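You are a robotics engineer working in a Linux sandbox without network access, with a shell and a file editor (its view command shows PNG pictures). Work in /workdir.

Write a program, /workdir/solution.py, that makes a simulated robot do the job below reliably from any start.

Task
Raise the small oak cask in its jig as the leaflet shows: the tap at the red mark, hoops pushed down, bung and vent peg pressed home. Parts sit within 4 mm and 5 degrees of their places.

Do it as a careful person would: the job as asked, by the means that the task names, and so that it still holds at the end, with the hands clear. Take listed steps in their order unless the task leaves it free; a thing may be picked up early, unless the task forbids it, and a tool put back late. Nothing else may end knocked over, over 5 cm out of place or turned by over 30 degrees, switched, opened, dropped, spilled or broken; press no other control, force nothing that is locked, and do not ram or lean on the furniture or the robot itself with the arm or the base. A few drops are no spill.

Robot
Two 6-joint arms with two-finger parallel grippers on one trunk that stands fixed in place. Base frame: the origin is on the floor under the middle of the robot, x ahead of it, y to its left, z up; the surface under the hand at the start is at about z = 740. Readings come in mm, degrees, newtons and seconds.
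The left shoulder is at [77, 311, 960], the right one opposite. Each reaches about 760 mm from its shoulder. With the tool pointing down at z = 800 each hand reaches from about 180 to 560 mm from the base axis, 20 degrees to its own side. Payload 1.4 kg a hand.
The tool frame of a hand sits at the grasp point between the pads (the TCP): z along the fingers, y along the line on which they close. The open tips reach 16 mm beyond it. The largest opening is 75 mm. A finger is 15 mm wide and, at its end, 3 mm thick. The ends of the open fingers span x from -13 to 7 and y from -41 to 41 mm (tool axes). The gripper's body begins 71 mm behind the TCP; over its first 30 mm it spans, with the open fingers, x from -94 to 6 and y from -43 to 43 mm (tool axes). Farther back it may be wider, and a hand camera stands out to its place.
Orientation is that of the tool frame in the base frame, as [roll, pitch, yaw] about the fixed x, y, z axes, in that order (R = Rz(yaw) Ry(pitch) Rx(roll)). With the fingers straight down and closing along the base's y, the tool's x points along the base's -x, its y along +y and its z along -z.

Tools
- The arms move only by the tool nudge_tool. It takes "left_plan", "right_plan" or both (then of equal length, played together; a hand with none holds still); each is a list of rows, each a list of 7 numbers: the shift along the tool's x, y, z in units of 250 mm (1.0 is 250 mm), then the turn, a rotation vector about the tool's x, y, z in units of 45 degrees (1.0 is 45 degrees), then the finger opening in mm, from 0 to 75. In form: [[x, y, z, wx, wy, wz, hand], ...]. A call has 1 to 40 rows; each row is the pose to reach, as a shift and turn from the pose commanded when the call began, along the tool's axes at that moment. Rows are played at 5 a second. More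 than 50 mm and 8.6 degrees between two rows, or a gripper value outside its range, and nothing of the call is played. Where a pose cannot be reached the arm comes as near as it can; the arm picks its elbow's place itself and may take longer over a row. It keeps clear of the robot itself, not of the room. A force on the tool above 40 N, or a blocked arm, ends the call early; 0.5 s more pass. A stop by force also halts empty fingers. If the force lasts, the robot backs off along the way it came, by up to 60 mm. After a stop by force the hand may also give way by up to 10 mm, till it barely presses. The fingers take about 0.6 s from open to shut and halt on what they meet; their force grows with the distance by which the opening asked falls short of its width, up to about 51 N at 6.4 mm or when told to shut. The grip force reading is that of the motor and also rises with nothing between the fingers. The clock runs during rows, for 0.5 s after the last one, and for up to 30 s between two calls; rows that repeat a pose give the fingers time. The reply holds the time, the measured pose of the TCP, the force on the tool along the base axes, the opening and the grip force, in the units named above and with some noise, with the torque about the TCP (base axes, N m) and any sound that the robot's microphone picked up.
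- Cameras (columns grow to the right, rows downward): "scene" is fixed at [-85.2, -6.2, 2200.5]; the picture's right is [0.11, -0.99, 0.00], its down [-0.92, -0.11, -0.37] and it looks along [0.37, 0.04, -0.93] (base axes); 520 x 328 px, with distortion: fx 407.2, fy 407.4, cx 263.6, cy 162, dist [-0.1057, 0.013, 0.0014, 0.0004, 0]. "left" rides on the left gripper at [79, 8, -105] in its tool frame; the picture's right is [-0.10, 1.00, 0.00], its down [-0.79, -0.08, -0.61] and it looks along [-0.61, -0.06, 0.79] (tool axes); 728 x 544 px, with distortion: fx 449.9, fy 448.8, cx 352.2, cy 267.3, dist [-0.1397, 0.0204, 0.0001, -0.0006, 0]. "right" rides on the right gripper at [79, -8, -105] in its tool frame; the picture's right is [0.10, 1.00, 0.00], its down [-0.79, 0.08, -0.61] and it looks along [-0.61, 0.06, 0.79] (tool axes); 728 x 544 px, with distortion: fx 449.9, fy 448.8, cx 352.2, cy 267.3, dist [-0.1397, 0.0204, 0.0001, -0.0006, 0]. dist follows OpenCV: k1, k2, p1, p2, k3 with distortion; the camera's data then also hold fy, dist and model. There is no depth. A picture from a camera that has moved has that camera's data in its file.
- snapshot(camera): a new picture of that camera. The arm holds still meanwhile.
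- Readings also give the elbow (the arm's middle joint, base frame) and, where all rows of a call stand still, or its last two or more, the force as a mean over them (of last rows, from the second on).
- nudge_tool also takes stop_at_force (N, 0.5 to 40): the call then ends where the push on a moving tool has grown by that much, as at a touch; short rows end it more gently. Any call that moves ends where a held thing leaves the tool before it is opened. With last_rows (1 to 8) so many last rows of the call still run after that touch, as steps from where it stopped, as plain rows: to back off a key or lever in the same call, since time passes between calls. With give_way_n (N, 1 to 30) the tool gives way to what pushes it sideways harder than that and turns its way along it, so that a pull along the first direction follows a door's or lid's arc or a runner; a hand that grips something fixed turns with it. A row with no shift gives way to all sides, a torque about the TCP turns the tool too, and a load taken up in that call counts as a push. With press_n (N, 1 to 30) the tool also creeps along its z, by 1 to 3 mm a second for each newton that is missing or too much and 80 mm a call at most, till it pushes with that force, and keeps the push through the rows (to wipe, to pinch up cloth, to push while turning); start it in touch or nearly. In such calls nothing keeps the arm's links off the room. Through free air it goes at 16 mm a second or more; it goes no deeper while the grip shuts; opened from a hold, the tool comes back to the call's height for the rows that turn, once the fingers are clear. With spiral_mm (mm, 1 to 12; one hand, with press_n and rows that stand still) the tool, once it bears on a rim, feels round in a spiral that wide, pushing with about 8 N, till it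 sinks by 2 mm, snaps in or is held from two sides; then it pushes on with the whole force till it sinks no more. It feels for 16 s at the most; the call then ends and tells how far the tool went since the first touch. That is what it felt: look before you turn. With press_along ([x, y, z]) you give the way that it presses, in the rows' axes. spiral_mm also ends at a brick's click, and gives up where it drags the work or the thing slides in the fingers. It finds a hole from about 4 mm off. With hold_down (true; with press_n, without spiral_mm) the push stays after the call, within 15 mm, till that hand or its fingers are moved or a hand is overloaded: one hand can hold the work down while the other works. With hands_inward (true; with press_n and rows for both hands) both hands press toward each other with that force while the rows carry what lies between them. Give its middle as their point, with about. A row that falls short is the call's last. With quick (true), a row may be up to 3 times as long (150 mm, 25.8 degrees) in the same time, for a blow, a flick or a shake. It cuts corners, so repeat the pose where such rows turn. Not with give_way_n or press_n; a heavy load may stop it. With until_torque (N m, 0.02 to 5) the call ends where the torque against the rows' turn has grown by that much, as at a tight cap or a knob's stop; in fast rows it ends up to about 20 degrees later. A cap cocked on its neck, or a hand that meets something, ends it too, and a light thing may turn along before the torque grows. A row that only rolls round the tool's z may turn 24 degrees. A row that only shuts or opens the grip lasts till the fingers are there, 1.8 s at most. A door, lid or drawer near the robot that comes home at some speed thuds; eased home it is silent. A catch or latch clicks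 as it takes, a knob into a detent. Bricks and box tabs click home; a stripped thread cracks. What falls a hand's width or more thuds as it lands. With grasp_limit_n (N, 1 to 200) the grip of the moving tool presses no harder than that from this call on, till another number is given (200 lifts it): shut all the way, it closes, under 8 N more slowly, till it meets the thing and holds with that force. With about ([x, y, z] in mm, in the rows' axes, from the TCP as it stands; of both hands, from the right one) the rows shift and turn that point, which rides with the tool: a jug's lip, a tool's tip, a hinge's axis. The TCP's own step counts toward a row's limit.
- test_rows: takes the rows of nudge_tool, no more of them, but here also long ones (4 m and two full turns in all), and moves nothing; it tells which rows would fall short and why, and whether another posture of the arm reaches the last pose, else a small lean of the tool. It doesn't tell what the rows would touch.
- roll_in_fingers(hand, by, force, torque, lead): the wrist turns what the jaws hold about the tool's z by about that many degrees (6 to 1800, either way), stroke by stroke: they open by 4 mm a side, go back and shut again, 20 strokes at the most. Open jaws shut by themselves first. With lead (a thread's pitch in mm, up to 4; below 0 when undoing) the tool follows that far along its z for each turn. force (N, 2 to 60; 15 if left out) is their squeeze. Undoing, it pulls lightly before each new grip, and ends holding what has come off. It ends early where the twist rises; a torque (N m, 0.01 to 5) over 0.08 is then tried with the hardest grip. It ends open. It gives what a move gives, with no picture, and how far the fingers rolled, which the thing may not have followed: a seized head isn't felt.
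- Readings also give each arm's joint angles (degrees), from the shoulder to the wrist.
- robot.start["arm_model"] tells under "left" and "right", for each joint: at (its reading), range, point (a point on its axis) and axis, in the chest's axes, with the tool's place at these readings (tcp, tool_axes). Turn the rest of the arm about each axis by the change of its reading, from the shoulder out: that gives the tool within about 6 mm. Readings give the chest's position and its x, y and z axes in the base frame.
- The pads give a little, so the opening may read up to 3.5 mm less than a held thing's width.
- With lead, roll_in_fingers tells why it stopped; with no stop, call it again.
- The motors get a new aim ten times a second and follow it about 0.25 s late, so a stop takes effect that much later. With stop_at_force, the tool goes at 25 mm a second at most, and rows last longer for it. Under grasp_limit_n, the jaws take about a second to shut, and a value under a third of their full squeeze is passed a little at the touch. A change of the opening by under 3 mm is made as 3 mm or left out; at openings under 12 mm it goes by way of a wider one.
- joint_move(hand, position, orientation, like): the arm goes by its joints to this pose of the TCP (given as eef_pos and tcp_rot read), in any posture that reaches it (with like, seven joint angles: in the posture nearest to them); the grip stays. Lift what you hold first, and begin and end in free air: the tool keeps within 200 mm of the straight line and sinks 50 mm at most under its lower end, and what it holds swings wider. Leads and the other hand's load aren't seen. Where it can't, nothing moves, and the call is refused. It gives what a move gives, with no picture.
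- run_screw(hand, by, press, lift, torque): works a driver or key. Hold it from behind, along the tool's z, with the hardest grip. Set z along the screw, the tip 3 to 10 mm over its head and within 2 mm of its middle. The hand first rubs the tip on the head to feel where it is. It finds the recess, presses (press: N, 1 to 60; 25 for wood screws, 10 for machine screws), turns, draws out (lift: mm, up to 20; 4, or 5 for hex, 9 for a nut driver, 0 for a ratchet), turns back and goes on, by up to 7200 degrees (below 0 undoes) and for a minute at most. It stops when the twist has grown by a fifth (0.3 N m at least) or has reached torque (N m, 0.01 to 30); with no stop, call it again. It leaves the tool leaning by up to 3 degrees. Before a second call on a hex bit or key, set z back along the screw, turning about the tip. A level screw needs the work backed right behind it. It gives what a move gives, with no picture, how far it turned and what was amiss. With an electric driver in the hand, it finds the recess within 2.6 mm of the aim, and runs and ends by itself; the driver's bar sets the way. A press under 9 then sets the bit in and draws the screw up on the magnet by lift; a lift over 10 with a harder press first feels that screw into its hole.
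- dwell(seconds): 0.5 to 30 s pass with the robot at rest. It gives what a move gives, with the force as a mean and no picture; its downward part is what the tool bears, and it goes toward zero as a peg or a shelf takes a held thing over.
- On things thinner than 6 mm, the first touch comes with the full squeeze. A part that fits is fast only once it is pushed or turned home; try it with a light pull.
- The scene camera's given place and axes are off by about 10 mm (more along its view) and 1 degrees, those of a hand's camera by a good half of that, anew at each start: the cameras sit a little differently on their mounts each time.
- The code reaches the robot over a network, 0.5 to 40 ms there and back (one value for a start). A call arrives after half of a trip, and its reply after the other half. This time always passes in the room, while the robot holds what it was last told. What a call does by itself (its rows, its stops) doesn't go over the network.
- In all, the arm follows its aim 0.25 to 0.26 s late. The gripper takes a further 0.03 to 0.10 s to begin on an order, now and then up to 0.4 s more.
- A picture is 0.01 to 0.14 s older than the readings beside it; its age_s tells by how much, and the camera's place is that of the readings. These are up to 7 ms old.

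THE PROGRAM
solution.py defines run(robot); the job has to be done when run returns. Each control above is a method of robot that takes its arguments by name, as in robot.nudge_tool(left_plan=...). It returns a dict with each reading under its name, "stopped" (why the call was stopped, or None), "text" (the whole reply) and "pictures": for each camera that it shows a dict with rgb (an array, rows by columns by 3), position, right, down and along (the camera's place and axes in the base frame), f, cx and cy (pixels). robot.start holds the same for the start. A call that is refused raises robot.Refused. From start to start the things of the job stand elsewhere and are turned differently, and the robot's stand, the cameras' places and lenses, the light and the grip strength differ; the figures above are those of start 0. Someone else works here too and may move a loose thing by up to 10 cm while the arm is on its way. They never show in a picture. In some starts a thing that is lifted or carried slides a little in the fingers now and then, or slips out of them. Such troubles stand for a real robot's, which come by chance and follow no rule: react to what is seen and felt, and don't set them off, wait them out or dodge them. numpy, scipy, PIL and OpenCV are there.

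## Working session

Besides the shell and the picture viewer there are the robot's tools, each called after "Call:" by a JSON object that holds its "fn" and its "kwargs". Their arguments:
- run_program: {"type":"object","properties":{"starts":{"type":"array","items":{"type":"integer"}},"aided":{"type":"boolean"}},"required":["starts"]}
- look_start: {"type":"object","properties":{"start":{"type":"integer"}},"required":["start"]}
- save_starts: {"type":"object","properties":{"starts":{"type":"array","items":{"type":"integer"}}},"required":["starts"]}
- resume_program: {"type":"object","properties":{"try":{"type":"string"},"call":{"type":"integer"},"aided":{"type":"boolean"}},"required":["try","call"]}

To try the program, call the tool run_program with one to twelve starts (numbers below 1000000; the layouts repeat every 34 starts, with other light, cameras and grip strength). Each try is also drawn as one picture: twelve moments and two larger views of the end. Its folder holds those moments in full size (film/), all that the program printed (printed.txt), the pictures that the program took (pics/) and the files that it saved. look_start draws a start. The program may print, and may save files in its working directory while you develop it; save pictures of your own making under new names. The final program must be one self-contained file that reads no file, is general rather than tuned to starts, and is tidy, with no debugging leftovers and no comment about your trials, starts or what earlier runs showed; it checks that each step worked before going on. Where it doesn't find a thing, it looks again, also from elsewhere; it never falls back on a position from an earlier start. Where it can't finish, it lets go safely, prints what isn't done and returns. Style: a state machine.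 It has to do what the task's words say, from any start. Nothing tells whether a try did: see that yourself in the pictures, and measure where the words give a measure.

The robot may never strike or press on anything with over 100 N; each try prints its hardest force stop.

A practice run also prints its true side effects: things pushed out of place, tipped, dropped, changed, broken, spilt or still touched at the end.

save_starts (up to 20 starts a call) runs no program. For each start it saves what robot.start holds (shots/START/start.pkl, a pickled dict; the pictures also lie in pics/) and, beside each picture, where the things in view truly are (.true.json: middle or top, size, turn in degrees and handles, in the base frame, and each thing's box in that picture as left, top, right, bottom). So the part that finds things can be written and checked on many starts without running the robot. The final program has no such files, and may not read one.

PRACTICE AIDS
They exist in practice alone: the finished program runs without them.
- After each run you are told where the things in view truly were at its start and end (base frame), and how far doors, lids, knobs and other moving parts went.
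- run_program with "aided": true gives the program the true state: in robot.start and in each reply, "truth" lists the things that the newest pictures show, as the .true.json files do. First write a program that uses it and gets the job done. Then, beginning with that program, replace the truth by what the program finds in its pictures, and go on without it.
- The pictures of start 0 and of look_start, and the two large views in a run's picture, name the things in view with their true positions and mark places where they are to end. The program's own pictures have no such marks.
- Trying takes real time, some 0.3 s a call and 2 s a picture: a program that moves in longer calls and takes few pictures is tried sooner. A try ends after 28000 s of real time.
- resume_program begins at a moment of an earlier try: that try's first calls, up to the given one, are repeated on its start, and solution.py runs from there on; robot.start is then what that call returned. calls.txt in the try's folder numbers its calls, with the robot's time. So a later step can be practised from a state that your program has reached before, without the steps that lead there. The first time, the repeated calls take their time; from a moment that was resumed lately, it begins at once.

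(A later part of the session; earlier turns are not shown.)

```bash
cd /workdir; ls; ls dev dev/src; wc -l dev/src/*.py dev/*.py
```

```text
dev
pics
runs
shots
solution.py
start0
dev:
ba1.py
ba2.py
ba3.py
bafinger.py
build.py
core.py
dbg.py
dims.py
edge0.py
errm.py
errm2.py
exp1.py
jigs.pkl
lay.py
lib0.py
shapes0.py
sheet.py
src
tc1.pkl
tc2.pkl
tc3.pkl
vis0.py

dev/src:
10_geom.py
20_kin.py
30_shape.py
35_parts.py
36_parts.py
40_sight.py
50_arm.py
60_cell.py
   118 dev/src/10_geom.py
   144 dev/src/20_kin.py
   152 dev/src/30_shape.py
    23 dev/src/35_parts.py
    35 dev/src/36_parts.py
   286 dev/src/40_sight.py
   226 dev/src/50_arm.py
   150 dev/src/60_cell.py
    55 dev/ba1.py
    54 dev/ba2.py
    29 dev/ba3.py
    69 dev/bafinger.py
     5 dev/build.py
    21 dev/core.py
    48 dev/dbg.py
    68 dev/dims.py
    84 dev/edge0.py
    37 dev/errm.py
    27 dev/errm2.py
    26 dev/exp1.py
    13 dev/lay.py
   116 dev/lib0.py
    38 dev/shapes0.py
    11 dev/sheet.py
    43 dev/vis0.py
  1878 total
```

```bash
cd /workdir/dev; cat src/00* 2>/dev/null; cat src/10_geom.py src/20_kin.py
```

```text
"""Raises the oak cask in its jig.

Lengths are mm and angles degrees unless a name says otherwise; poses are 4x4 matrices.
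The file has five layers: geometry, arm models, shapes and vision, motion, and the job's state machine.
"""
import itertools
from functools import lru_cache
from types import SimpleNamespace

import cv2
import numpy as np
from scipy import ndimage
from scipy.sparse.csgraph import dijkstra
from scipy.spatial import ConvexHull
from scipy.spatial.distance import cdist
from scipy.spatial.transform import Rotation

HANDS = ("left", "right")
TABLE = 740.0
UP = np.array([0.0, 0.0, 1.0])


class Trouble(Exception):
    """A step did not go as intended; the state machine decides what to do about it."""


# ---------------------------------------------------------------- geometry

def norm(v):
    return np.linalg.norm(v, axis=-1)


def unit(v):
    v = np.asarray(v, float)
    return v / np.maximum(norm(v), 1e-12)[..., None]


def wrap(angle, period=360.0):
    return (angle + period / 2) % period - period / 2


def shift(x, y, z):
    x, y, z = np.broadcast_arrays(x, y, z)
    T = np.zeros(x.shape + (4, 4)) + np.eye(4)
    T[..., 0, 3], T[..., 1, 3], T[..., 2, 3] = x, y, z
    return T


def turn(axis, angle):
    """Rotation about the x, y or z axis (0, 1, 2); the angle may be an array."""
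    angle = np.radians(angle)
    i, j = (axis + 1) % 3, (axis + 2) % 3
    T = np.zeros(np.shape(angle) + (4, 4)) + np.eye(4)
    T[..., i, i] = T[..., j, j] = np.cos(angle)
    T[..., j, i] = np.sin(angle)
    T[..., i, j] = -np.sin(angle)
    return T


def pose(R, p):
    T = np.eye(4)
    T[:3, :3], T[:3, 3] = R, p
    return T


def inv(T):
    out = np.zeros_like(T)
    out[..., :3, :3] = np.swapaxes(T[..., :3, :3], -1, -2)
    out[..., :3, 3:] = -out[..., :3, :3] @ T[..., :3, 3:]
    out[..., 3, 3] = 1
    return out


def apply(T, points):
    """Points moved by one pose or by a stack of poses."""
    moved = np.asarray(points, float) @ np.swapaxes(T[..., :3, :3], -1, -2)
    return moved + (T[:3, 3] if T.ndim == 2 else T[..., None, :3, 3])


def twist(x):
    """Pose from a shift and a rotation vector (six numbers, or rows of six)."""
    x = np.asarray(x, float)
    T = shift(x[..., 0], x[..., 1], x[..., 2])
    T[..., :3, :3] = Rotation.from_rotvec(np.radians(x[..., 3:])).as_matrix()
    return T


def untwist(T):
    return np.concatenate([T[..., :3, 3], np.degrees(Rotation.from_matrix(T[..., :3, :3]).as_rotvec())], -1)


def between(A, B, steps):
    """Poses on the straight way from A (left out) to B."""
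    return A @ twist(np.arange(1, steps + 1)[:, None] / steps * untwist(inv(A) @ B))


def heading(v):
    return np.degrees(np.arctan2(v[..., 1], v[..., 0]))


def tilt(T):
    return np.degrees(np.arccos(np.clip(T[..., 2, 2], -1, 1)))


def on_table(x, y, yaw=0.0, z=0.0):
    return shift(x, y, TABLE + z) @ turn(2, yaw)


def ring(radius, z, count, phase=0.0):
    a = np.radians(phase) + np.arange(count) * 2 * np.pi / count
    return np.c_[radius * np.cos(a), radius * np.sin(a), np.full(count, float(z))]


def grid(*axes):
    return [g.ravel() for g in np.meshgrid(*[np.asarray(a, float) for a in axes], indexing="ij")]


DOWN = turn(1, 180.0)


# ---------------------------------------------------------------- arm models

class Kinematics:
    """One arm as its readings see it. Joints: base, shoulder, elbow, wrist pitch, wrist yaw, roll."""

    def __init__(self, start, hand):
        model = start["arm_model"][hand]
        real = [0, 1, 3, 4, 5, 6]
        point = np.array(model["point"])[real] + start["chest position"]
        axis = unit(np.array(model["axis"])[real])
        tool = pose(np.array(model["tool_axes"]).T, np.add(model["tcp"], start["chest position"]))
        wrist = point[5] + axis[5] * ((point[4] - point[5]) @ axis[5])
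        self.base = np.r_[point[0, :2], point[1, 2]]
        self.offset = norm(point[1] - self.base)
        self.links = norm(np.diff([point[1], point[2], point[3], wrist], axis=0))
        self.wrist = apply(inv(tool), wrist)
        self.limits = np.array([[-170.0, 170.0]] * 6)
        q = self.solve(tool)[0]
        sense = np.sign((self.forward(q)[2] * axis).sum(1))[:, None]
        travel = np.array(model["range"])[real] - np.array(model["at"])[real, None]
        self.limits = np.sort(q[:, None] + sense * travel, axis=1)

    def forward(self, q):
        """Tool pose, and a point and an axis for each joint; q may hold many postures."""
        q = np.asarray(q, float)
        T = shift(*self.base) @ turn(2, q[..., 0])
        frames = [T]
        for k, step in enumerate([(self.offset, 0, 0), (0, 0, self.links[0]), (0, 0, self.links[1])]):
            T = T @ shift(*step) @ turn(1, q[..., k + 1])
            frames.append(T)
        T = T @ shift(0, 0, self.links[2]) @ turn(0, q[..., 4])
        frames += [T, T]
        points = np.stack([F[..., :3, 3] for F in frames], -2)
        axes = np.stack([F[..., :3, k] for F, k in zip(frames, (2, 1, 1, 1, 0, 2))], -2)
        return T @ turn(2, q[..., 5]) @ shift(*-self.wrist), points, axes

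    def tool(self, q):
        return self.forward(q)[0]

    def jacobian(self, q):
        """Tool velocity (mm) and turn (rad) for one radian of each joint."""
        T, points, axes = self.forward(q)
        return np.r_[np.cross(axes, T[:3, 3] - points).T, axes.T]

    def solve(self, T):
        """Joint angles for tool poses, and how many degrees they keep from the nearest limit."""
        d = T[..., :3, :3] @ self.wrist + T[..., :3, 3] - self.base
        base = heading(d)
        R = turn(2, -base) @ T
        pitch = np.degrees(np.arctan2(R[..., 0, 2], R[..., 2, 2])) % 360
        yaw = -np.degrees(np.arcsin(np.clip(R[..., 1, 2], -1, 1)))
        roll = np.degrees(np.arctan2(R[..., 1, 0], R[..., 1, 1]))
        upper, fore, hand = self.links
        out = norm(d[..., :2]) - self.offset - hand * np.sin(np.radians(pitch))
        up = d[..., 2] - hand * np.cos(np.radians(pitch))
        cosine = (out ** 2 + up ** 2 - upper ** 2 - fore ** 2) / (2 * upper * fore)
        elbow = np.arccos(np.clip(cosine, -1, 1))
        shoulder = np.arctan2(out, up) - np.arctan2(fore * np.sin(elbow), upper + fore * np.cos(elbow))
        shoulder, elbow = np.degrees(shoulder), np.degrees(elbow)
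        q = np.stack([base, shoulder, elbow, pitch - shoulder - elbow, yaw, roll], -1)
        room = np.minimum(self.room(q), np.where(cosine < 1, elbow - 12, -12 - 100 * (cosine - 1)))
        return q, room

    def room(self, q):
        return np.minimum(q - self.limits[:, 0], self.limits[:, 1] - q).min(-1)


def nominal_mount(hand):
    """The hand camera's place in the tool frame as it is meant to be."""
    side = 1 if hand == "left" else -1
    axes = np.c_[[-0.0975 * side, 0.9952, 0], [-0.7873, -0.0771 * side, -0.6122], [-0.6093, -0.0597 * side, 0.7907]]
    return pose(Rotation.from_matrix(axes).as_matrix(), [79.2, 7.8 * side, -105.0])


class Calibration:
    """Where the tool and its camera truly are for given readings.

    The unknowns are joint offsets, the camera's mount, the arm's base and the sag of four joints
    under the weight of the hand. They are found from sightings of the fingers and of the jig.
    """

    MEAN = np.r_[np.zeros(18), 0.0, 0.0, 0.45, 0.3]
    SIGMA = np.r_[1, 1.5, 1.5, 1.5, 1.5, 2, 3.3, 3.3, 6.5, 0.33, 0.33, 0.33, 6, 6, 6, 1.2, 1.2, 1.2, 0.25, 0.25, 0.4, 0.4]

    def __init__(self, kinematics, hand):
        self.kinematics, self.nominal = kinematics, nominal_mount(hand)
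        self.values, self.sightings, self.mounts = self.MEAN.copy(), [], []
        self.covariance = np.diag(self.SIGMA ** 2)

    def mount(self, values=None):
        return self.nominal @ twist((self.values if values is None else values)[..., 6:12])

    def _base(self, values):
        return shift(*self.kinematics.base) @ twist(values[..., 12:18]) @ shift(*-self.kinematics.base)

    def _bend(self, q, values):
        T, points, axes = self.kinematics.forward(q)
        mass = T[..., :3, :3] @ [-40.0, 0.0, -120.0] + T[..., :3, 3]
        torque = -0.011 * np.cross(axes, mass[..., None, :] - points)[..., 2]
        zero = 0 * values[..., :1]
        return values[..., :6] + torque * np.concatenate([zero, values[..., 18:], zero], -1)

    def tool(self, q, values=None):
        values = self.values if values is None else values
        return self._base(values) @ self.kinematics.tool(q + self._bend(q, values))

    def solve(self, T):
        """Readings at which the tool is at T, and how many degrees they keep from the nearest limit."""
        true, room = self.kinematics.solve(inv(self._base(self.values)) @ T)
        q = true - self._bend(true - self._bend(true, self.values), self.values)
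        return q, np.minimum(self.kinematics.room(q), np.minimum(room + 4, q[..., 2] - 12))

    def doubt(self, q):
        """One sigma of the camera's pose at q, in the camera's frame."""
        trials = self.values + np.linalg.cholesky(self.covariance).T
        return np.sqrt((untwist(inv(self.tool(q) @ self.mount()) @ self.tool(q, trials) @ self.mount(trials)) ** 2).sum(0))

    def update(self, jig, jig_sigma):
        """Refits the unknowns, with the jig free to move on the table by jig_sigma; returns the jig's pose."""
        sigma = np.r_[self.SIGMA, jig_sigma]
        state = np.r_[(self.values - self.MEAN) / self.SIGMA, 0, 0, 0]
        for _ in range(6):
            trials = (state + np.r_[np.zeros((1, 25)), 1e-4 * np.eye(25)]) * sigma
            values = trials[:, :22] + self.MEAN
            jigs = jig @ shift(trials[:, 22], trials[:, 23], 0) @ turn(2, trials[:, 24])
            errors = [(untwist(inv(seen) @ self.mount(values)), weight) for seen, weight in self.mounts]
            errors += [(untwist(inv(jigs @ seen) @ self.tool(q, values) @ self.mount(values)), weight)
                       for q, seen, weight in self.sightings]
            errors = [error @ weight for error, weight in errors]
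            errors = np.hstack([error / (1 + (error[0] ** 2).sum() / 20) ** 0.5 for error in errors])
            J = (errors[1:] - errors[0]).T * 1e4
            covariance = np.linalg.inv(J.T @ J + np.eye(25))
            state = state - covariance @ (J.T @ errors[0] + state)
        self.values = self.MEAN + state[:22] * self.SIGMA
        self.covariance = covariance[:22, :22] * np.outer(self.SIGMA, self.SIGMA)
        self.misfit = np.sqrt((errors[0].reshape(-1, 6) ** 2).mean(1))
        x, y, yaw = state[22:] * jig_sigma
        return jig @ shift(x, y, 0) @ turn(2, yaw)


def weight_of(covariance, floor):
    return np.linalg.cholesky(np.linalg.inv(covariance + np.diag(np.square(floor))))
```

```bash
cd /workdir/dev; cat src/30_shape.py src/35_parts.py src/36_parts.py
```

```text
# ---------------------------------------------------------------- shapes

# Log colour of an upright face against the table top: lightness, red over green, green over blue.
MATERIALS = {
    "table": (-0.4, 0, 0), "jig": (-0.25, -0.53, -0.12), "mark": (-0.15, 0.96, -0.03), "lid": (0.18, 0.03, 0.22),
    "pine": (0.18, -0.03, 0.12), "oak": (0.08, 0.1, 0.32), "brass": (-0.35, 0.0, 0.62), "iron": (-0.15, -0.16, -0.17),
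    "copper": (-0.5, 0.36, 0.42), "rubber": (-0.12, 0.68, 0.31), "hand": (-0.45, -0.19, -0.19), "unknown": (0.7, -0.25, -0.2),
}
KIND = {name: k for k, name in enumerate(MATERIALS)}
TO_TONES = np.array([[1 / 3, 1, 0], [1 / 3, -1, 1], [1 / 3, 0, -1]])
TONES = np.array(list(MATERIALS.values()))
COLOURS = TONES @ np.linalg.inv(TO_TONES)
TOP_LIGHT = 0.4
WOODS = [KIND["lid"], KIND["pine"]]


class Shape:
    """A rigid thing made of convex blocks and of tubes along z. It serves sight and collision alike."""

    def __init__(self, spacing=7.0):
        self.spacing = spacing
        self.planes, self.kinds, self.tubes = np.zeros((0, 16, 4)), [], []
        self.edges = np.zeros((0, 4, 3))
        self.corners = np.zeros((0, 3))

    def _cover(self, points):
        self.corners = np.r_[self.corners, points]
        low, high = self.corners.min(0), self.corners.max(0)
        self.middle, self.half = (low + high) / 2, (high - low) / 2

    def line(self, a, b, left=UP, right=-UP):
        """An edge from a to b between faces with the given normals."""
        count = int(norm(b - a) / self.spacing + 0.7)
        points = a + (b - a) * (np.arange(count)[:, None] + 0.5) / max(count, 1)
        rows = np.stack(np.broadcast_arrays(points, unit(b - a), left, right), 1)
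        self.edges = np.r_[self.edges, rows]

    def block(self, corners, material, edges=True):
        corners = np.asarray(corners, float)
        hull = ConvexHull(corners)
        faces = hull.equations
        same = np.abs(faces[:, None] - faces).max(-1) < 1e-4
        first = np.unique(same.argmax(1))
        self.planes = np.r_[self.planes, faces[np.resize(first, 16)][None]]
        self.kinds.append(KIND[material])
        self._cover(corners)
        for i, k in itertools.product(range(len(faces) if edges else 0), range(3)):
            j = hull.neighbors[i, k]
            if i < j and not same[i, j]:
                self.line(*corners[np.delete(hull.simplices[i], k)], faces[i, :3], faces[j, :3])
        return self

    def prism(self, outline, z0, z1, material, edges=True):
        return self.block([(p[0], p[1], z) for p in outline for z in (z0, z1)], material, edges)

    def box(self, x0, x1, y0, y1, z0, z1, material, edges=True):
        return self.prism([(x0, y0), (x1, y0), (x1, y1), (x0, y1)], z0, z1, material, edges)

    def tube(self, inner, outer, z0, z1, material):
        self.tubes.append((inner, outer, z0, z1, KIND[material]))
        for (radius, side), (z, lid) in itertools.product(((outer, 1), (inner, -1)), ((z1, 1), (z0, -1))):
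            if radius:
                out = ring(1, 0, max(12, int(2 * np.pi * radius / self.spacing)), 1.0)
                rows = np.broadcast_arrays(out * radius + UP * z, np.cross(UP, out), out * side, UP * lid)
                self.edges = np.r_[self.edges, np.stack(rows, 1)]
        self._cover(np.r_[ring(outer, z0, 24), ring(outer, z1, 24)])
        return self

    @lru_cache(None)
    def skin(self):
        """Some seventy points spread over the edges."""
        points = self.edges[:, 0]
        chosen, far = [0], np.full(len(points), np.inf)
        while len(chosen) < min(70, len(points)):
            far = np.minimum(far, norm(points - points[chosen[-1]]))
            chosen.append(far.argmax())
        return points[chosen]

    def outline(self, eye):
        """Points and directions of the edges that can show from the eye."""
        point, along, left, right = self.edges.transpose(1, 0, 2)
        a, b = [((eye - point) * face).sum(1) > 0 for face in (left, right)]
        keep = (a != b) | (a & ((left * right).sum(1) < 0.8))
        points, directions = [point[keep]], [along[keep]]
        for _, outer, z0, z1, _ in self.tubes:
            if norm(eye[:2]) > 1.5 * outer:
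                half = np.arccos(outer / norm(eye[:2]))
                count = int((z1 - z0) / self.spacing + 0.7)
                a, z = grid(np.radians(heading(eye)) + [-half, half], z0 + (z1 - z0) * (np.arange(count) + 0.5) / max(count, 1))
                points.append(np.c_[outer * np.cos(a), outer * np.sin(a), z])
                directions.append(np.tile(UP, (len(z), 1)))
        return np.concatenate(points), np.concatenate(directions)

    def cast(self, eye, rays):
        """Depth, material and surface normal where rays from the eye first meet the shape."""
        depth, kind, normal = np.full(len(rays), np.inf), np.zeros(len(rays), int), np.zeros((len(rays), 3))
        rays = np.where(np.abs(rays) < 1e-9, 1e-9, rays)
        ends = (self.middle - eye + np.multiply.outer([-1, 1], self.half)[:, None]) / rays
        near = np.flatnonzero(np.maximum(ends.min(0).max(1), 0) < ends.max(0).min(1))
        rays = rays[near]

        def note(t, material, facing):
            closer = (t > 0) & (t < depth[near])
            at = near[closer]
            depth[at], kind[at], normal[at] = t[closer], material, facing[closer]

        for planes, material in zip(self.planes, self.kinds) if len(near) else ():
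            rate = rays @ planes[:, :3].T
            t = -(planes[:, :3] @ eye + planes[:, 3]) / np.where(np.abs(rate) < 1e-12, 1e-12, rate)
            entry = np.where(rate < 0, t, -np.inf)
            first = entry.max(1)
            note(np.where(first < np.where(rate < 0, np.inf, t).min(1), first, -1), material, planes[entry.argmax(1), :3])
        for inner, outer, z0, z1, material in self.tubes if len(near) else ():
            flat = (rays[:, :2] ** 2).sum(1)
            mid = -(rays[:, :2] @ eye[:2]) / flat
            miss = ((eye[:2] + rays[:, :2] * mid[:, None]) ** 2).sum(1)
            wide, narrow = [np.sqrt(np.maximum(r * r - miss, 0) / flat) for r in (outer, inner)]
            lids = np.sort((np.array([z0, z1]) - eye[2]) / rays[:, 2:], axis=1)
            for a, b, side in ((mid - wide, mid - narrow, 1), (mid + narrow, mid + wide, -1)):
                t = np.maximum(a, lids[:, 0])
                wall = side * unit((eye + rays * t[:, None]) * [1, 1, 0])
                facing = np.where((t > a)[:, None], -np.sign(rays[:, 2:]) * UP, wall)
                note(np.where(t < np.minimum(b, lids[:, 1]), t, -1), material, facing)
        return depth, kind, normal

    def distance(self, points, radii):
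        """Gap between spheres and the shape; never overestimated."""
        beyond = np.abs(points - self.middle) - self.half
        gap = norm(np.maximum(beyond, 0)) - radii
        near = np.flatnonzero(gap < 25)
        if len(near):
            p = points[near]
            parts = [np.full(len(p), np.inf)]
            if len(self.planes):
                parts.append((np.tensordot(p, self.planes[..., :3], (1, 2)) + self.planes[..., 3]).max(2).min(1))
            for inner, outer, z0, z1, _ in self.tubes:
                r = norm(p[:, :2])
                side = np.maximum(r - outer, inner - r if inner else -outer)
                height = np.maximum(p[:, 2] - z1, z0 - p[:, 2])
                parts.append(np.hypot(np.maximum(side, 0), np.maximum(height, 0)) + np.minimum(np.maximum(side, height), 0))
            exact = np.min(parts, 0) - radii[near]
            gap[near] = np.where(beyond[near].max(1) > 0, np.maximum(exact, gap[near]), exact)
        return gap


class Body:
    """A shape at a pose in the room."""

    def __init__(self, name, shape, at):
        self.name, self.shape, self.pose = name, shape, at


FINGER_FRONT = np.array([[6.3, 1.6, 15.8], [6.4, 4.06, 5.0], [6.7, 7.0, -12.9], [6.0, 18.3, -37.5], [8.0, 23.7, -57.0]])
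FINGER_BACK = np.array([[-3.9, -0.3, 15.8], [-14.15, -0.3, 5.0], [-30.0, 0.6, -12.9], [-46.5, 0.8, -37.5], [-80.0, 0.6, -57.0]])


@lru_cache(60)
def hand_shape(width):
    """The gripper in its tool frame at an opening; only the finger edges that are known well are marked."""
    shape = Shape(3.0)
    for side in (1, -1):
        front, back = [(line + [0, width / 2, 0]) * [1, side, 1] for line in (FINGER_FRONT, FINGER_BACK)]
        inner, outer = front.copy(), back.copy()
        inner[:, 1] = side * width / 2
        outer[:, 1] += side * np.array([1.9, 3.5, 4.5, 8.0, 20.0])
        for k in range(4):
            shape.block(np.concatenate([line[k:k + 2] for line in (front, back, inner, outer)]), "hand", False)
            shape.line(front[k], front[k + 1])
            if k < 3 and width > 45:
                shape.line(back[k], back[k + 1])
        shape.line(front[0], inner[0] - [0, side * 0.2, 0])
    shape.box(-96, 8, -45, 45, -86, -57, "unknown", False)
    return shape.box(-80, -10, -35, 35, -240, -86, "unknown", False)


def stave_shape(tap):
    """A stave in the cask's frame: it stands on z = 0 with its round face toward +x."""
    shape, half = Shape(6.0), np.radians(17.8)

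    def section(z, outer, inner):
        a = np.linspace(-half, half, 7)
        return np.r_[np.c_[outer * np.cos(a), outer * np.sin(a), np.full(7, z)],
                     [(inner, side * inner * np.tan(half), z) for side in (1, -1)]]

    for run in STAVE_RUNS:
        for lower, upper in zip(run, run[1:]):
            shape.block(np.r_[section(*lower), section(*upper)], "oak")
    angles = np.linspace(-half, half, 5)
    for pair in zip(angles, angles[1:]):
        shape.block([(r * np.cos(a), r * np.sin(a), z) for a in pair for r, z in STAVE_RIM], "oak")
    return shape.box(64, 96, -14, 14, 28, 58, "unknown", False) if tap else shape


STAVE_RUNS = [[(0, 62.3, 53), (21, 62.3, 53)], [(21, 65, 53), (42, 68, 55.5), (62, 69.8, 58.5), (90, 69.3, 58.5)],
              [(90, 67.8, 58.5), (107, 67, 56), (130, 64.3, 53.5)], [(130, 62.3, 53.5), (141, 62.3, 53)]]
STAVE_RIM = [(62.3, 141), (62.3, 147), (61, 150), (57, 150), (57, 141)]
STAVE, TAP_STAVE = stave_shape(False), stave_shape(True)
JIG = (Shape().box(-95, 90, -90, 90, 0, 14, "jig").tube(68.2, 75.2, 13, 22, "jig")
       .prism(ring(55.4, 0, 10, 18), 13, 28, "jig").prism([(-93.7, -12.3), (-93.7, 12.3), (-76.5, 0)], 14.7, 15, "mark"))
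IRON = Shape().tube(62.7, 64.7, 0, 20, "iron")
COPPER = Shape().tube(67.8, 69.3, 0, 16, "copper")
BOTTOM = Shape().prism(ring(55.1, 0, 10), 0, 8.3, "lid").box(-40, 40, -8, 8, 1, 22, "lid")
HEAD = Shape(6.0).tube(10.3, 55.7, 0, 8, "lid").tube(10.3, 18.8, 1, 21, "lid")
BUNG = Shape(3.0).tube(4.1, 14.6, 13, 28, "rubber").tube(4.1, 10, 0, 13.5, "rubber")
PEG = Shape(2.5).tube(0, 6, 13, 36.5, "pine").tube(0, 4, 0, 13.5, "pine")
RACK = Shape().box(-135.5, 135.5, -27, 37.1, 0, 26.2, "pine")
TRAY = Shape(5.0).box(-50, 50, -22, 22, 0, 19.4, "pine")
SOCKETS = [shift(52 * k, 1, 6) @ turn(2, -90) @ shift(-61, 0, 0) for k in range(-2, 3)]
```

```bash
cd /workdir/dev; cat src/40_sight.py
```

```text
# ---------------------------------------------------------------- sight

class View:
    """One picture, and the pose of the camera that took it."""

    def __init__(self, picture, at, hand=None):
        self.rgb = picture["rgb"]
        self.pose, self.hand = at, hand
        self.linear = cv2.GaussianBlur(((self.rgb / 255.0) ** 2.2).astype(np.float32), (0, 0), 0.7)
        self.log = np.log(255 * self.linear ** (1 / 2.2) + 8)
        self.focal = np.array([picture["f"], picture.get("fy", picture["f"])], np.float32)
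        self.centre = np.array([picture["cx"], picture["cy"]], np.float32)
        self.lens = [float(k) for k in picture.get("dist", [0] * 5)]
        self.size = np.array([self.rgb.shape[1], self.rgb.shape[0] * (0.79 if hand else 1)])
        self.covered = np.zeros(self.rgb.shape[:2], np.uint8)
        self._slopes, self._tones = {}, None

    def cover(self, hand):
        """Marks the pixels that the fingers hide."""
        for corners in hand.shape.corners[:64].reshape(8, 8, 3):
            cv2.fillConvexPoly(self.covered, cv2.convexHull(self.project(apply(hand.pose, corners)).astype(np.int32)), 1)
        self.covered = cv2.dilate(self.covered, np.ones((9, 9), np.uint8))

    def pixels(self, points):
        """Where points given in the camera's frame appear."""
        depth = np.maximum(points[..., 2], 1.0)
        x, y = points[..., 0] / depth, points[..., 1] / depth
        r = np.minimum(x * x + y * y, 2.0)
        k1, k2, p1, p2, k3 = self.lens
        gain = 1 + r * (k1 + r * (k2 + r * k3))
        bent = [x * gain + 2 * p1 * x * y + p2 * (r + 2 * x * x), y * gain + p1 * (r + 2 * y * y) + 2 * p2 * x * y]
        return np.stack(bent, -1) * self.focal + self.centre

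    def project(self, points):
        return self.pixels(apply(inv(self.pose), points))

    def inside(self, pixels, border=5):
        return ((pixels > border) & (pixels < self.size - border)).all(-1)

    def materials(self, points):
        """For a grid of points in the room: how likely each material is where they appear, and which do appear."""
        if self._tones is None:
            tones = cv2.GaussianBlur(self.log, (0, 0), 0.8) @ TO_TONES.astype(np.float32)
            table = np.c_[tuple(grid(np.arange(230, 740, 9), np.arange(-480, 560, 9), [TABLE]))]
            pixels, shown = self.shows(table)
            bare = sample(tones, pixels[None, shown if shown.sum() > 50 else slice(None)])[0]
            common = np.median(bare, 0)
            for _ in range(3):
                common = np.median(bare[np.argsort(norm((bare - common) * [0.2, 1, 1]))[:len(bare) // 2]], 0)
            self._tones = tones - common
        pixels, shown = self.shows(points)
        away = sample(self._tones, pixels)[..., None, :] - TONES.astype(np.float32)
        lowest = np.where(np.arange(len(TONES)) == KIND["table"], 0.2, 0).astype(np.float32)
        away[..., 0] -= np.clip(away[..., 0], lowest, TOP_LIGHT)
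        odds = (1 + ((away / np.float32([0.2, 0.055, 0.07])) ** 2).sum(-1) / 6) ** -5
        return odds / (odds.sum(-1, keepdims=True) + 0.003), shown

    def shows(self, points):
        """Pixels of points, and which of them lie in the picture and clear of the fingers."""
        seen = apply(inv(self.pose), points)
        pixels = self.pixels(seen)
        shown = self.inside(pixels) & (norm(seen[..., :2]) < 1.3 * seen[..., 2])
        return pixels, shown & (sample(self.covered, pixels.reshape(-1, pixels.shape[-2], 2)).reshape(shown.shape) == 0)

    def slopes(self, blur):
        """Steps of log colour to the right and downward, at a scale of so many pixels."""
        if blur not in self._slopes:
            soft = cv2.GaussianBlur(self.log, (0, 0), blur)
            self._slopes[blur] = [cv2.Sobel(soft, -1, dx, 1 - dx, ksize=1, scale=1.25 * np.hypot(blur, 1.5)) for dx in (1, 0)]
        return self._slopes[blur]


def sample(image, pixels):
    pixels = np.ascontiguousarray(pixels, np.float32)
    return cv2.remap(image, pixels, None, cv2.INTER_LINEAR, borderMode=cv2.BORDER_REPLICATE)


def cast(scene, eye, rays):
    """Depth, material and normal of what each ray meets first, the table included."""
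    depth = np.where(rays[:, 2] < -1e-3, (TABLE - eye[2]) / np.minimum(rays[:, 2], -1e-3), 1e4)
    kind, normal = np.full(len(rays), KIND["table"]), np.tile(UP, (len(rays), 1))
    for body in scene:
        R = body.pose[:3, :3]
        t, material, facing = body.shape.cast(apply(inv(body.pose), eye), rays @ R)
        closer = t < depth
        depth[closer], kind[closer], normal[closer] = t[closer], material[closer], facing[closer] @ R.T
    return depth, kind, normal


def expect(view, body, scene, most=420):
    """The edges of a body that should show in a view, each with the colour step to look for."""
    to_camera = inv(view.pose) @ body.pose
    points, along = body.shape.outline(inv(to_camera)[:3, 3])
    seen, along = apply(to_camera, points), along @ to_camera[:3, :3].T
    across = np.cross(unit(seen), along)
    keep = np.flatnonzero((seen[:, 2] > 40) & view.inside(view.pixels(seen)) & (norm(across) > 0.25))
    keep = keep[np.linspace(0, len(keep) - 1, min(len(keep), 2 * most)).astype(int)]
    points, seen, along, across = points[keep], seen[keep], along[keep], unit(across[keep])
    reach = norm(seen)
    probes = unit(seen) + np.multiply.outer(np.array([0.4, -0.4, 2.2, -2.2]) / view.focal[0], across)
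    depth, kind, normal = cast(scene, view.pose[:3, 3], unit(probes).reshape(-1, 3) @ view.pose[:3, :3].T)
    depth, kind, normal = depth.reshape(4, -1), kind.reshape(4, -1), normal.reshape(4, -1, 3)
    shown = np.abs(np.minimum(depth[0], depth[1]) - reach) < 2.5
    differs = (kind[0] != kind[1]) | (np.abs(depth[0] - depth[1]) > 4) | ((normal[0] * normal[1]).sum(1) < 0.8)
    clean = (kind[:2] == kind[2:]).all(0) & (kind != KIND["unknown"]).all(0) & (depth.min(0) > reach - 12)
    colour = COLOURS[kind] + TOP_LIGHT * normal[..., 2:]
    step = (colour[0] + colour[2] - colour[1] - colour[3]) / 2
    light = step.mean(1, keepdims=True)
    probe = unit((step - light) / 0.08 ** 2 + light / 0.33 ** 2)
    signed = (kind[0] != kind[1]) | (np.abs(light[:, 0]) > 0.17)
    probe[~signed] = unit([1, 1, 1])
    pixels = view.pixels(seen)
    tangent = unit(view.pixels(seen + along) - pixels)
    normal = np.c_[-tangent[:, 1], tangent[:, 0]]
    normal *= np.sign(((view.pixels(seen + across) - pixels) * normal).sum(1))[:, None]
    keep = np.flatnonzero(shown & differs & clean)
    keep = keep[np.linspace(0, len(keep) - 1, min(len(keep), most)).astype(int)]
    return SimpleNamespace(
        view=view, body=body, points=points[keep], pixels=pixels[keep], normal=normal[keep], probe=probe[keep],
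        size=np.clip((step * probe).sum(1), 0.25, 0.6)[keep], signed=signed[keep], firm=(kind[0] != kind[1])[keep])


def measure(edges, reach):
    """Adds to expected edges the four likeliest offsets (pixels along their normals) and their strengths."""
    count = len(edges.points)
    steps = np.arange(-reach - 1, reach + 2)
    tangent = edges.normal[:, ::-1] * [-1, 1]
    at = (edges.pixels[:, None, None] + edges.normal[:, None, None] * steps[:, None, None]
          + tangent[:, None, None] * np.linspace(-2.4, 2.4, 5)[:, None]).reshape(count, -1, 2)
    log, linear = [sample(image, at).reshape(count, -1, 5, 3).mean(2) for image in (edges.view.log, edges.view.linear)]
    response = ((log[:, 2:] - log[:, :-2]) * edges.probe[:, None]).sum(2) / (0.3 * edges.size[:, None])
    response = np.where(edges.signed[:, None], response, np.abs(response))
    peak = np.where((response == ndimage.maximum_filter1d(response, 3, axis=1)) & (response > 0.3), response, 0)
    peak[:, [0, -1]] = 0
    rows, best = np.arange(count)[:, None], np.argsort(-peak, axis=1)[:, :4]
    edges.strength = np.minimum(peak[rows, best], 1) ** 1.5 * np.where(edges.firm, 1, 0.6)[:, None]
    best = np.clip(best, 2, 2 * reach - 2)
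    change = (linear[:, 2:] - linear[:, :-2]) / (linear.mean(1, keepdims=True) + 1e-3)
    curve = np.stack([(change[rows, best + k] * change[rows, best]).sum(2) for k in range(-2, 3)], -1)
    top = curve[..., 1:4].argmax(-1) + 1
    a, b, c = [np.take_along_axis(curve, (top + k)[..., None], -1)[..., 0] for k in (-1, 0, 1)]
    edges.offset = best + top - 2 - reach + np.clip(0.5 * (c - a) / np.maximum(2 * b - a - c, 1e-9), -0.7, 0.7)
    return edges


class Loose:
    """Lets the pose of a body or a view vary: by so many mm and degrees (one sigma) in a pivot frame."""

    def __init__(self, thing, sigma, pivot=np.eye(4), riders=()):
        self.thing, self.sigma = thing, np.asarray(sigma, float)
        self.frame = thing.pose @ pivot
        self.seats = {item: inv(self.frame) @ item.pose for item in (thing, *riders)}
        self.state, self.covariance = np.zeros(6), np.eye(6)

    def poses(self, item, states):
        return self.frame @ twist(states * self.sigma) @ self.seats[item]

    def set(self, state):
        self.state = state
        for item in self.seats:
            item.pose = self.poses(item, state)

    def moves(self, edges):
        return edges.view in self.seats or edges.body in self.seats

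    def pixels(self, edges, states):
        camera, body = [self.poses(item, states) if item in self.seats else item.pose for item in (edges.view, edges.body)]
        return edges.view.pixels(apply(inv(camera) @ body, edges.points))


def thin(edges, count):
    """The firmest edges, at most so many."""
    order = np.flatnonzero(edges.firm if edges.firm.sum() > 25 else np.ones_like(edges.firm))
    order = order[np.linspace(0, len(order) - 1, min(len(order), count)).astype(int)]
    return SimpleNamespace(**{k: v[order] if isinstance(v, np.ndarray) else v for k, v in vars(edges).items()})


def agreement(edges, pixels, blur):
    """How well the picture shows the expected steps at each set of pixels, summed over the edges."""
    right, down = [sample(slope, pixels) for slope in edges.view.slopes(blur)]
    response = ((right * edges.normal[:, :1] + down * edges.normal[:, 1:]) * edges.probe).sum(-1) / edges.size
    response = np.where(edges.signed, response, 0.5 * np.abs(response))
    return (np.clip(response, -0.2, 0.8) * edges.view.inside(pixels, 2)).sum(-1)


def search(loose, expected):
    """Coarse step: draws poses from the prior and closes in on those that suit the pictures best."""
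    expected = [thin(e, max(30, 130 // len(expected))) for e in expected]
    rng = np.random.default_rng(0)
    states = np.r_[[loose.state], rng.normal(size=(2500, 6)) * 1.2]
    for blur, spread in ((5.0, 0.3), (3.0, 0.15), (2.0, 0.07), (1.5, 0.0)):
        score = sum(agreement(e, loose.pixels(e, states), blur) for e in expected) - 0.25 * (states ** 2).sum(1)
        best = states[np.argsort(-score)[:30]]
        states = np.r_[best, best[(rng.random(1200) ** 2 * 30).astype(int)] + spread * rng.normal(size=(1200, 6))]
    loose.set(best[0])


def shares(residual, strength, scale):
    weight = strength * np.exp(-0.5 * (residual / scale) ** 2)
    return weight / (weight.sum(1, keepdims=True) + 0.12)


def fit(views, bodies, scene, loose, coarse=()):
    """Moves the loose things until the edges of the bodies lie on the edges in the pictures.

    scene(view) lists all that the view may show. Returns for each body the share of its edges against other
    materials that were found, their number, and the share found of the fainter edges within it.
    """
    def expected(wanted=lambda view, body: True):
        pairs = [(view, body) for view in views for body in bodies if wanted(view, body)]
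        return [e for e in (expect(view, body, scene(view)) for view, body in pairs) if len(e.points) > 3]

    for k, item in enumerate(coarse):
        unsure = [thing for later in coarse[k + 1:] for thing in later.seats]
        edges = expected(lambda view, body: (body in item.seats) != (view in item.seats) and body not in unsure)
        if edges:
            search(item, edges)
    nudges = np.r_[np.zeros((1, 6)), 1e-3 * np.eye(6)]
    size = 6 * len(loose)
    for reach, scales in ((11, (5, 4, 3, 2.5)), (6, (2, 1.5, 1.2, 1.2, 1.2))):
        marks = [measure(e, reach) for e in expected()]
        for scale in scales:
            A, b = np.eye(size), -np.concatenate([np.zeros(0)] + [item.state for item in loose])
            for e in marks:
                J = np.zeros((len(e.points), size))
                for k, item in enumerate(loose):
                    if item.moves(e):
                        moved = item.pixels(e, item.state + nudges)
                        J[:, 6 * k:6 * k + 6] = 1e3 * ((moved[1:] - moved[0]) * e.normal).sum(-1).T
                now = ((e.view.project(apply(e.body.pose, e.points)) - e.pixels) * e.normal).sum(1)
                residual = e.offset - now[:, None]
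                e.found = shares(residual, e.strength, scale)
                weight = e.found / (0.8 * scale ** 2)
                A += (J.T * weight.sum(1)) @ J
                b += J.T @ (weight * residual).sum(1)
            covariance = np.linalg.inv(A)
            for k, item in enumerate(loose):
                part = slice(6 * k, 6 * k + 6)
                item.set(item.state + (1.3 if scale > 1.2 else 1) * covariance[part] @ b)
                item.covariance = covariance[part, part] * np.outer(item.sigma, item.sigma)
    result = {}
    for body in bodies:
        found, firm = np.hstack([np.zeros((2, 0))] + [[e.found.sum(1), e.firm] for e in marks if e.body is body])
        share, faint = [(found * part).sum() / (0.88 * part.sum() + 2) for part in (firm, 1 - firm)]
        result[body] = SimpleNamespace(share=share, faint=faint, count=int(firm.sum()))
    return result


def candidates(views, shape, yaws, middle, reach, count, z=0.0, step=2.5):
    """The likeliest poses of a shape that stands upright at height z, from the colours in the views."""
    x, y = [np.arange(c - r, c + r, step) for c, r in zip(middle, reach)]
    height = 2 * shape.half[2]
    points = np.stack(grid(x, y, [TABLE + z + shape.middle[2] + 0.1 * height]), -1).reshape(len(x), len(y), 3)
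    likely, weight = np.zeros((len(x), len(y), len(TONES)), np.float32), np.full((len(x), len(y), 1), 1e-3, np.float32)
    for view in views:
        chances, shown = view.materials(points)
        steep = (shown * unit(view.pose[:3, 3] - points)[..., 2] ** 3)[..., None]
        likely += chances * steep
        weight += steep
    likely /= weight
    hidden = np.where(weight[..., 0] < 0.01, 0.35, 0.5 * likely[..., KIND["oak"]]).astype(np.float32)
    size = int((norm(shape.half[:2]) + 0.5 * height + 14) / step)
    down = np.stack(grid(*[np.arange(-size, size + 1) * step] * 2, [-1e4]), -1)
    scores = []
    for yaw in yaws:
        depth, kind, _ = [a.reshape(2 * size + 1, -1) for a in shape.cast(UP * 1e4, unit(apply(turn(2, -yaw), down)))]
        solid = np.isfinite(depth)
        gap = ndimage.distance_transform_edt(~solid) * step
        around = (gap > 0.5 * height) & (gap < 0.5 * height + 12)
        score = 0
        for material in set(kind[solid]) - {KIND["unknown"]}:
            on = solid & (kind == material)
            alike = likely[..., WOODS if material in WOODS else [material]].sum(-1)
            kernels = [np.float32(part / part.sum()) for part in (on, around)]
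            inside, outside = [cv2.filter2D(image, -1, kernel, borderType=cv2.BORDER_CONSTANT)
                               for image, kernel in zip((alike + hidden, alike), kernels)]
            score = score + (inside - outside) * (1 if on.sum() > 0.1 * solid.sum() else 0.3)
        scores.append(score)
    scores, found = np.array(scores), []
    while len(found) < count and scores.max() > 0.12:
        k, i, j = np.unravel_index(scores.argmax(), scores.shape)
        found.append((on_table(x[i], y[j], yaws[k], z), scores[k, i, j]))
        scores[:, np.hypot(x[:, None] - x[i], y - y[j]) < max(12, 0.6 * shape.half[:2].min())] = 0
    return found
```

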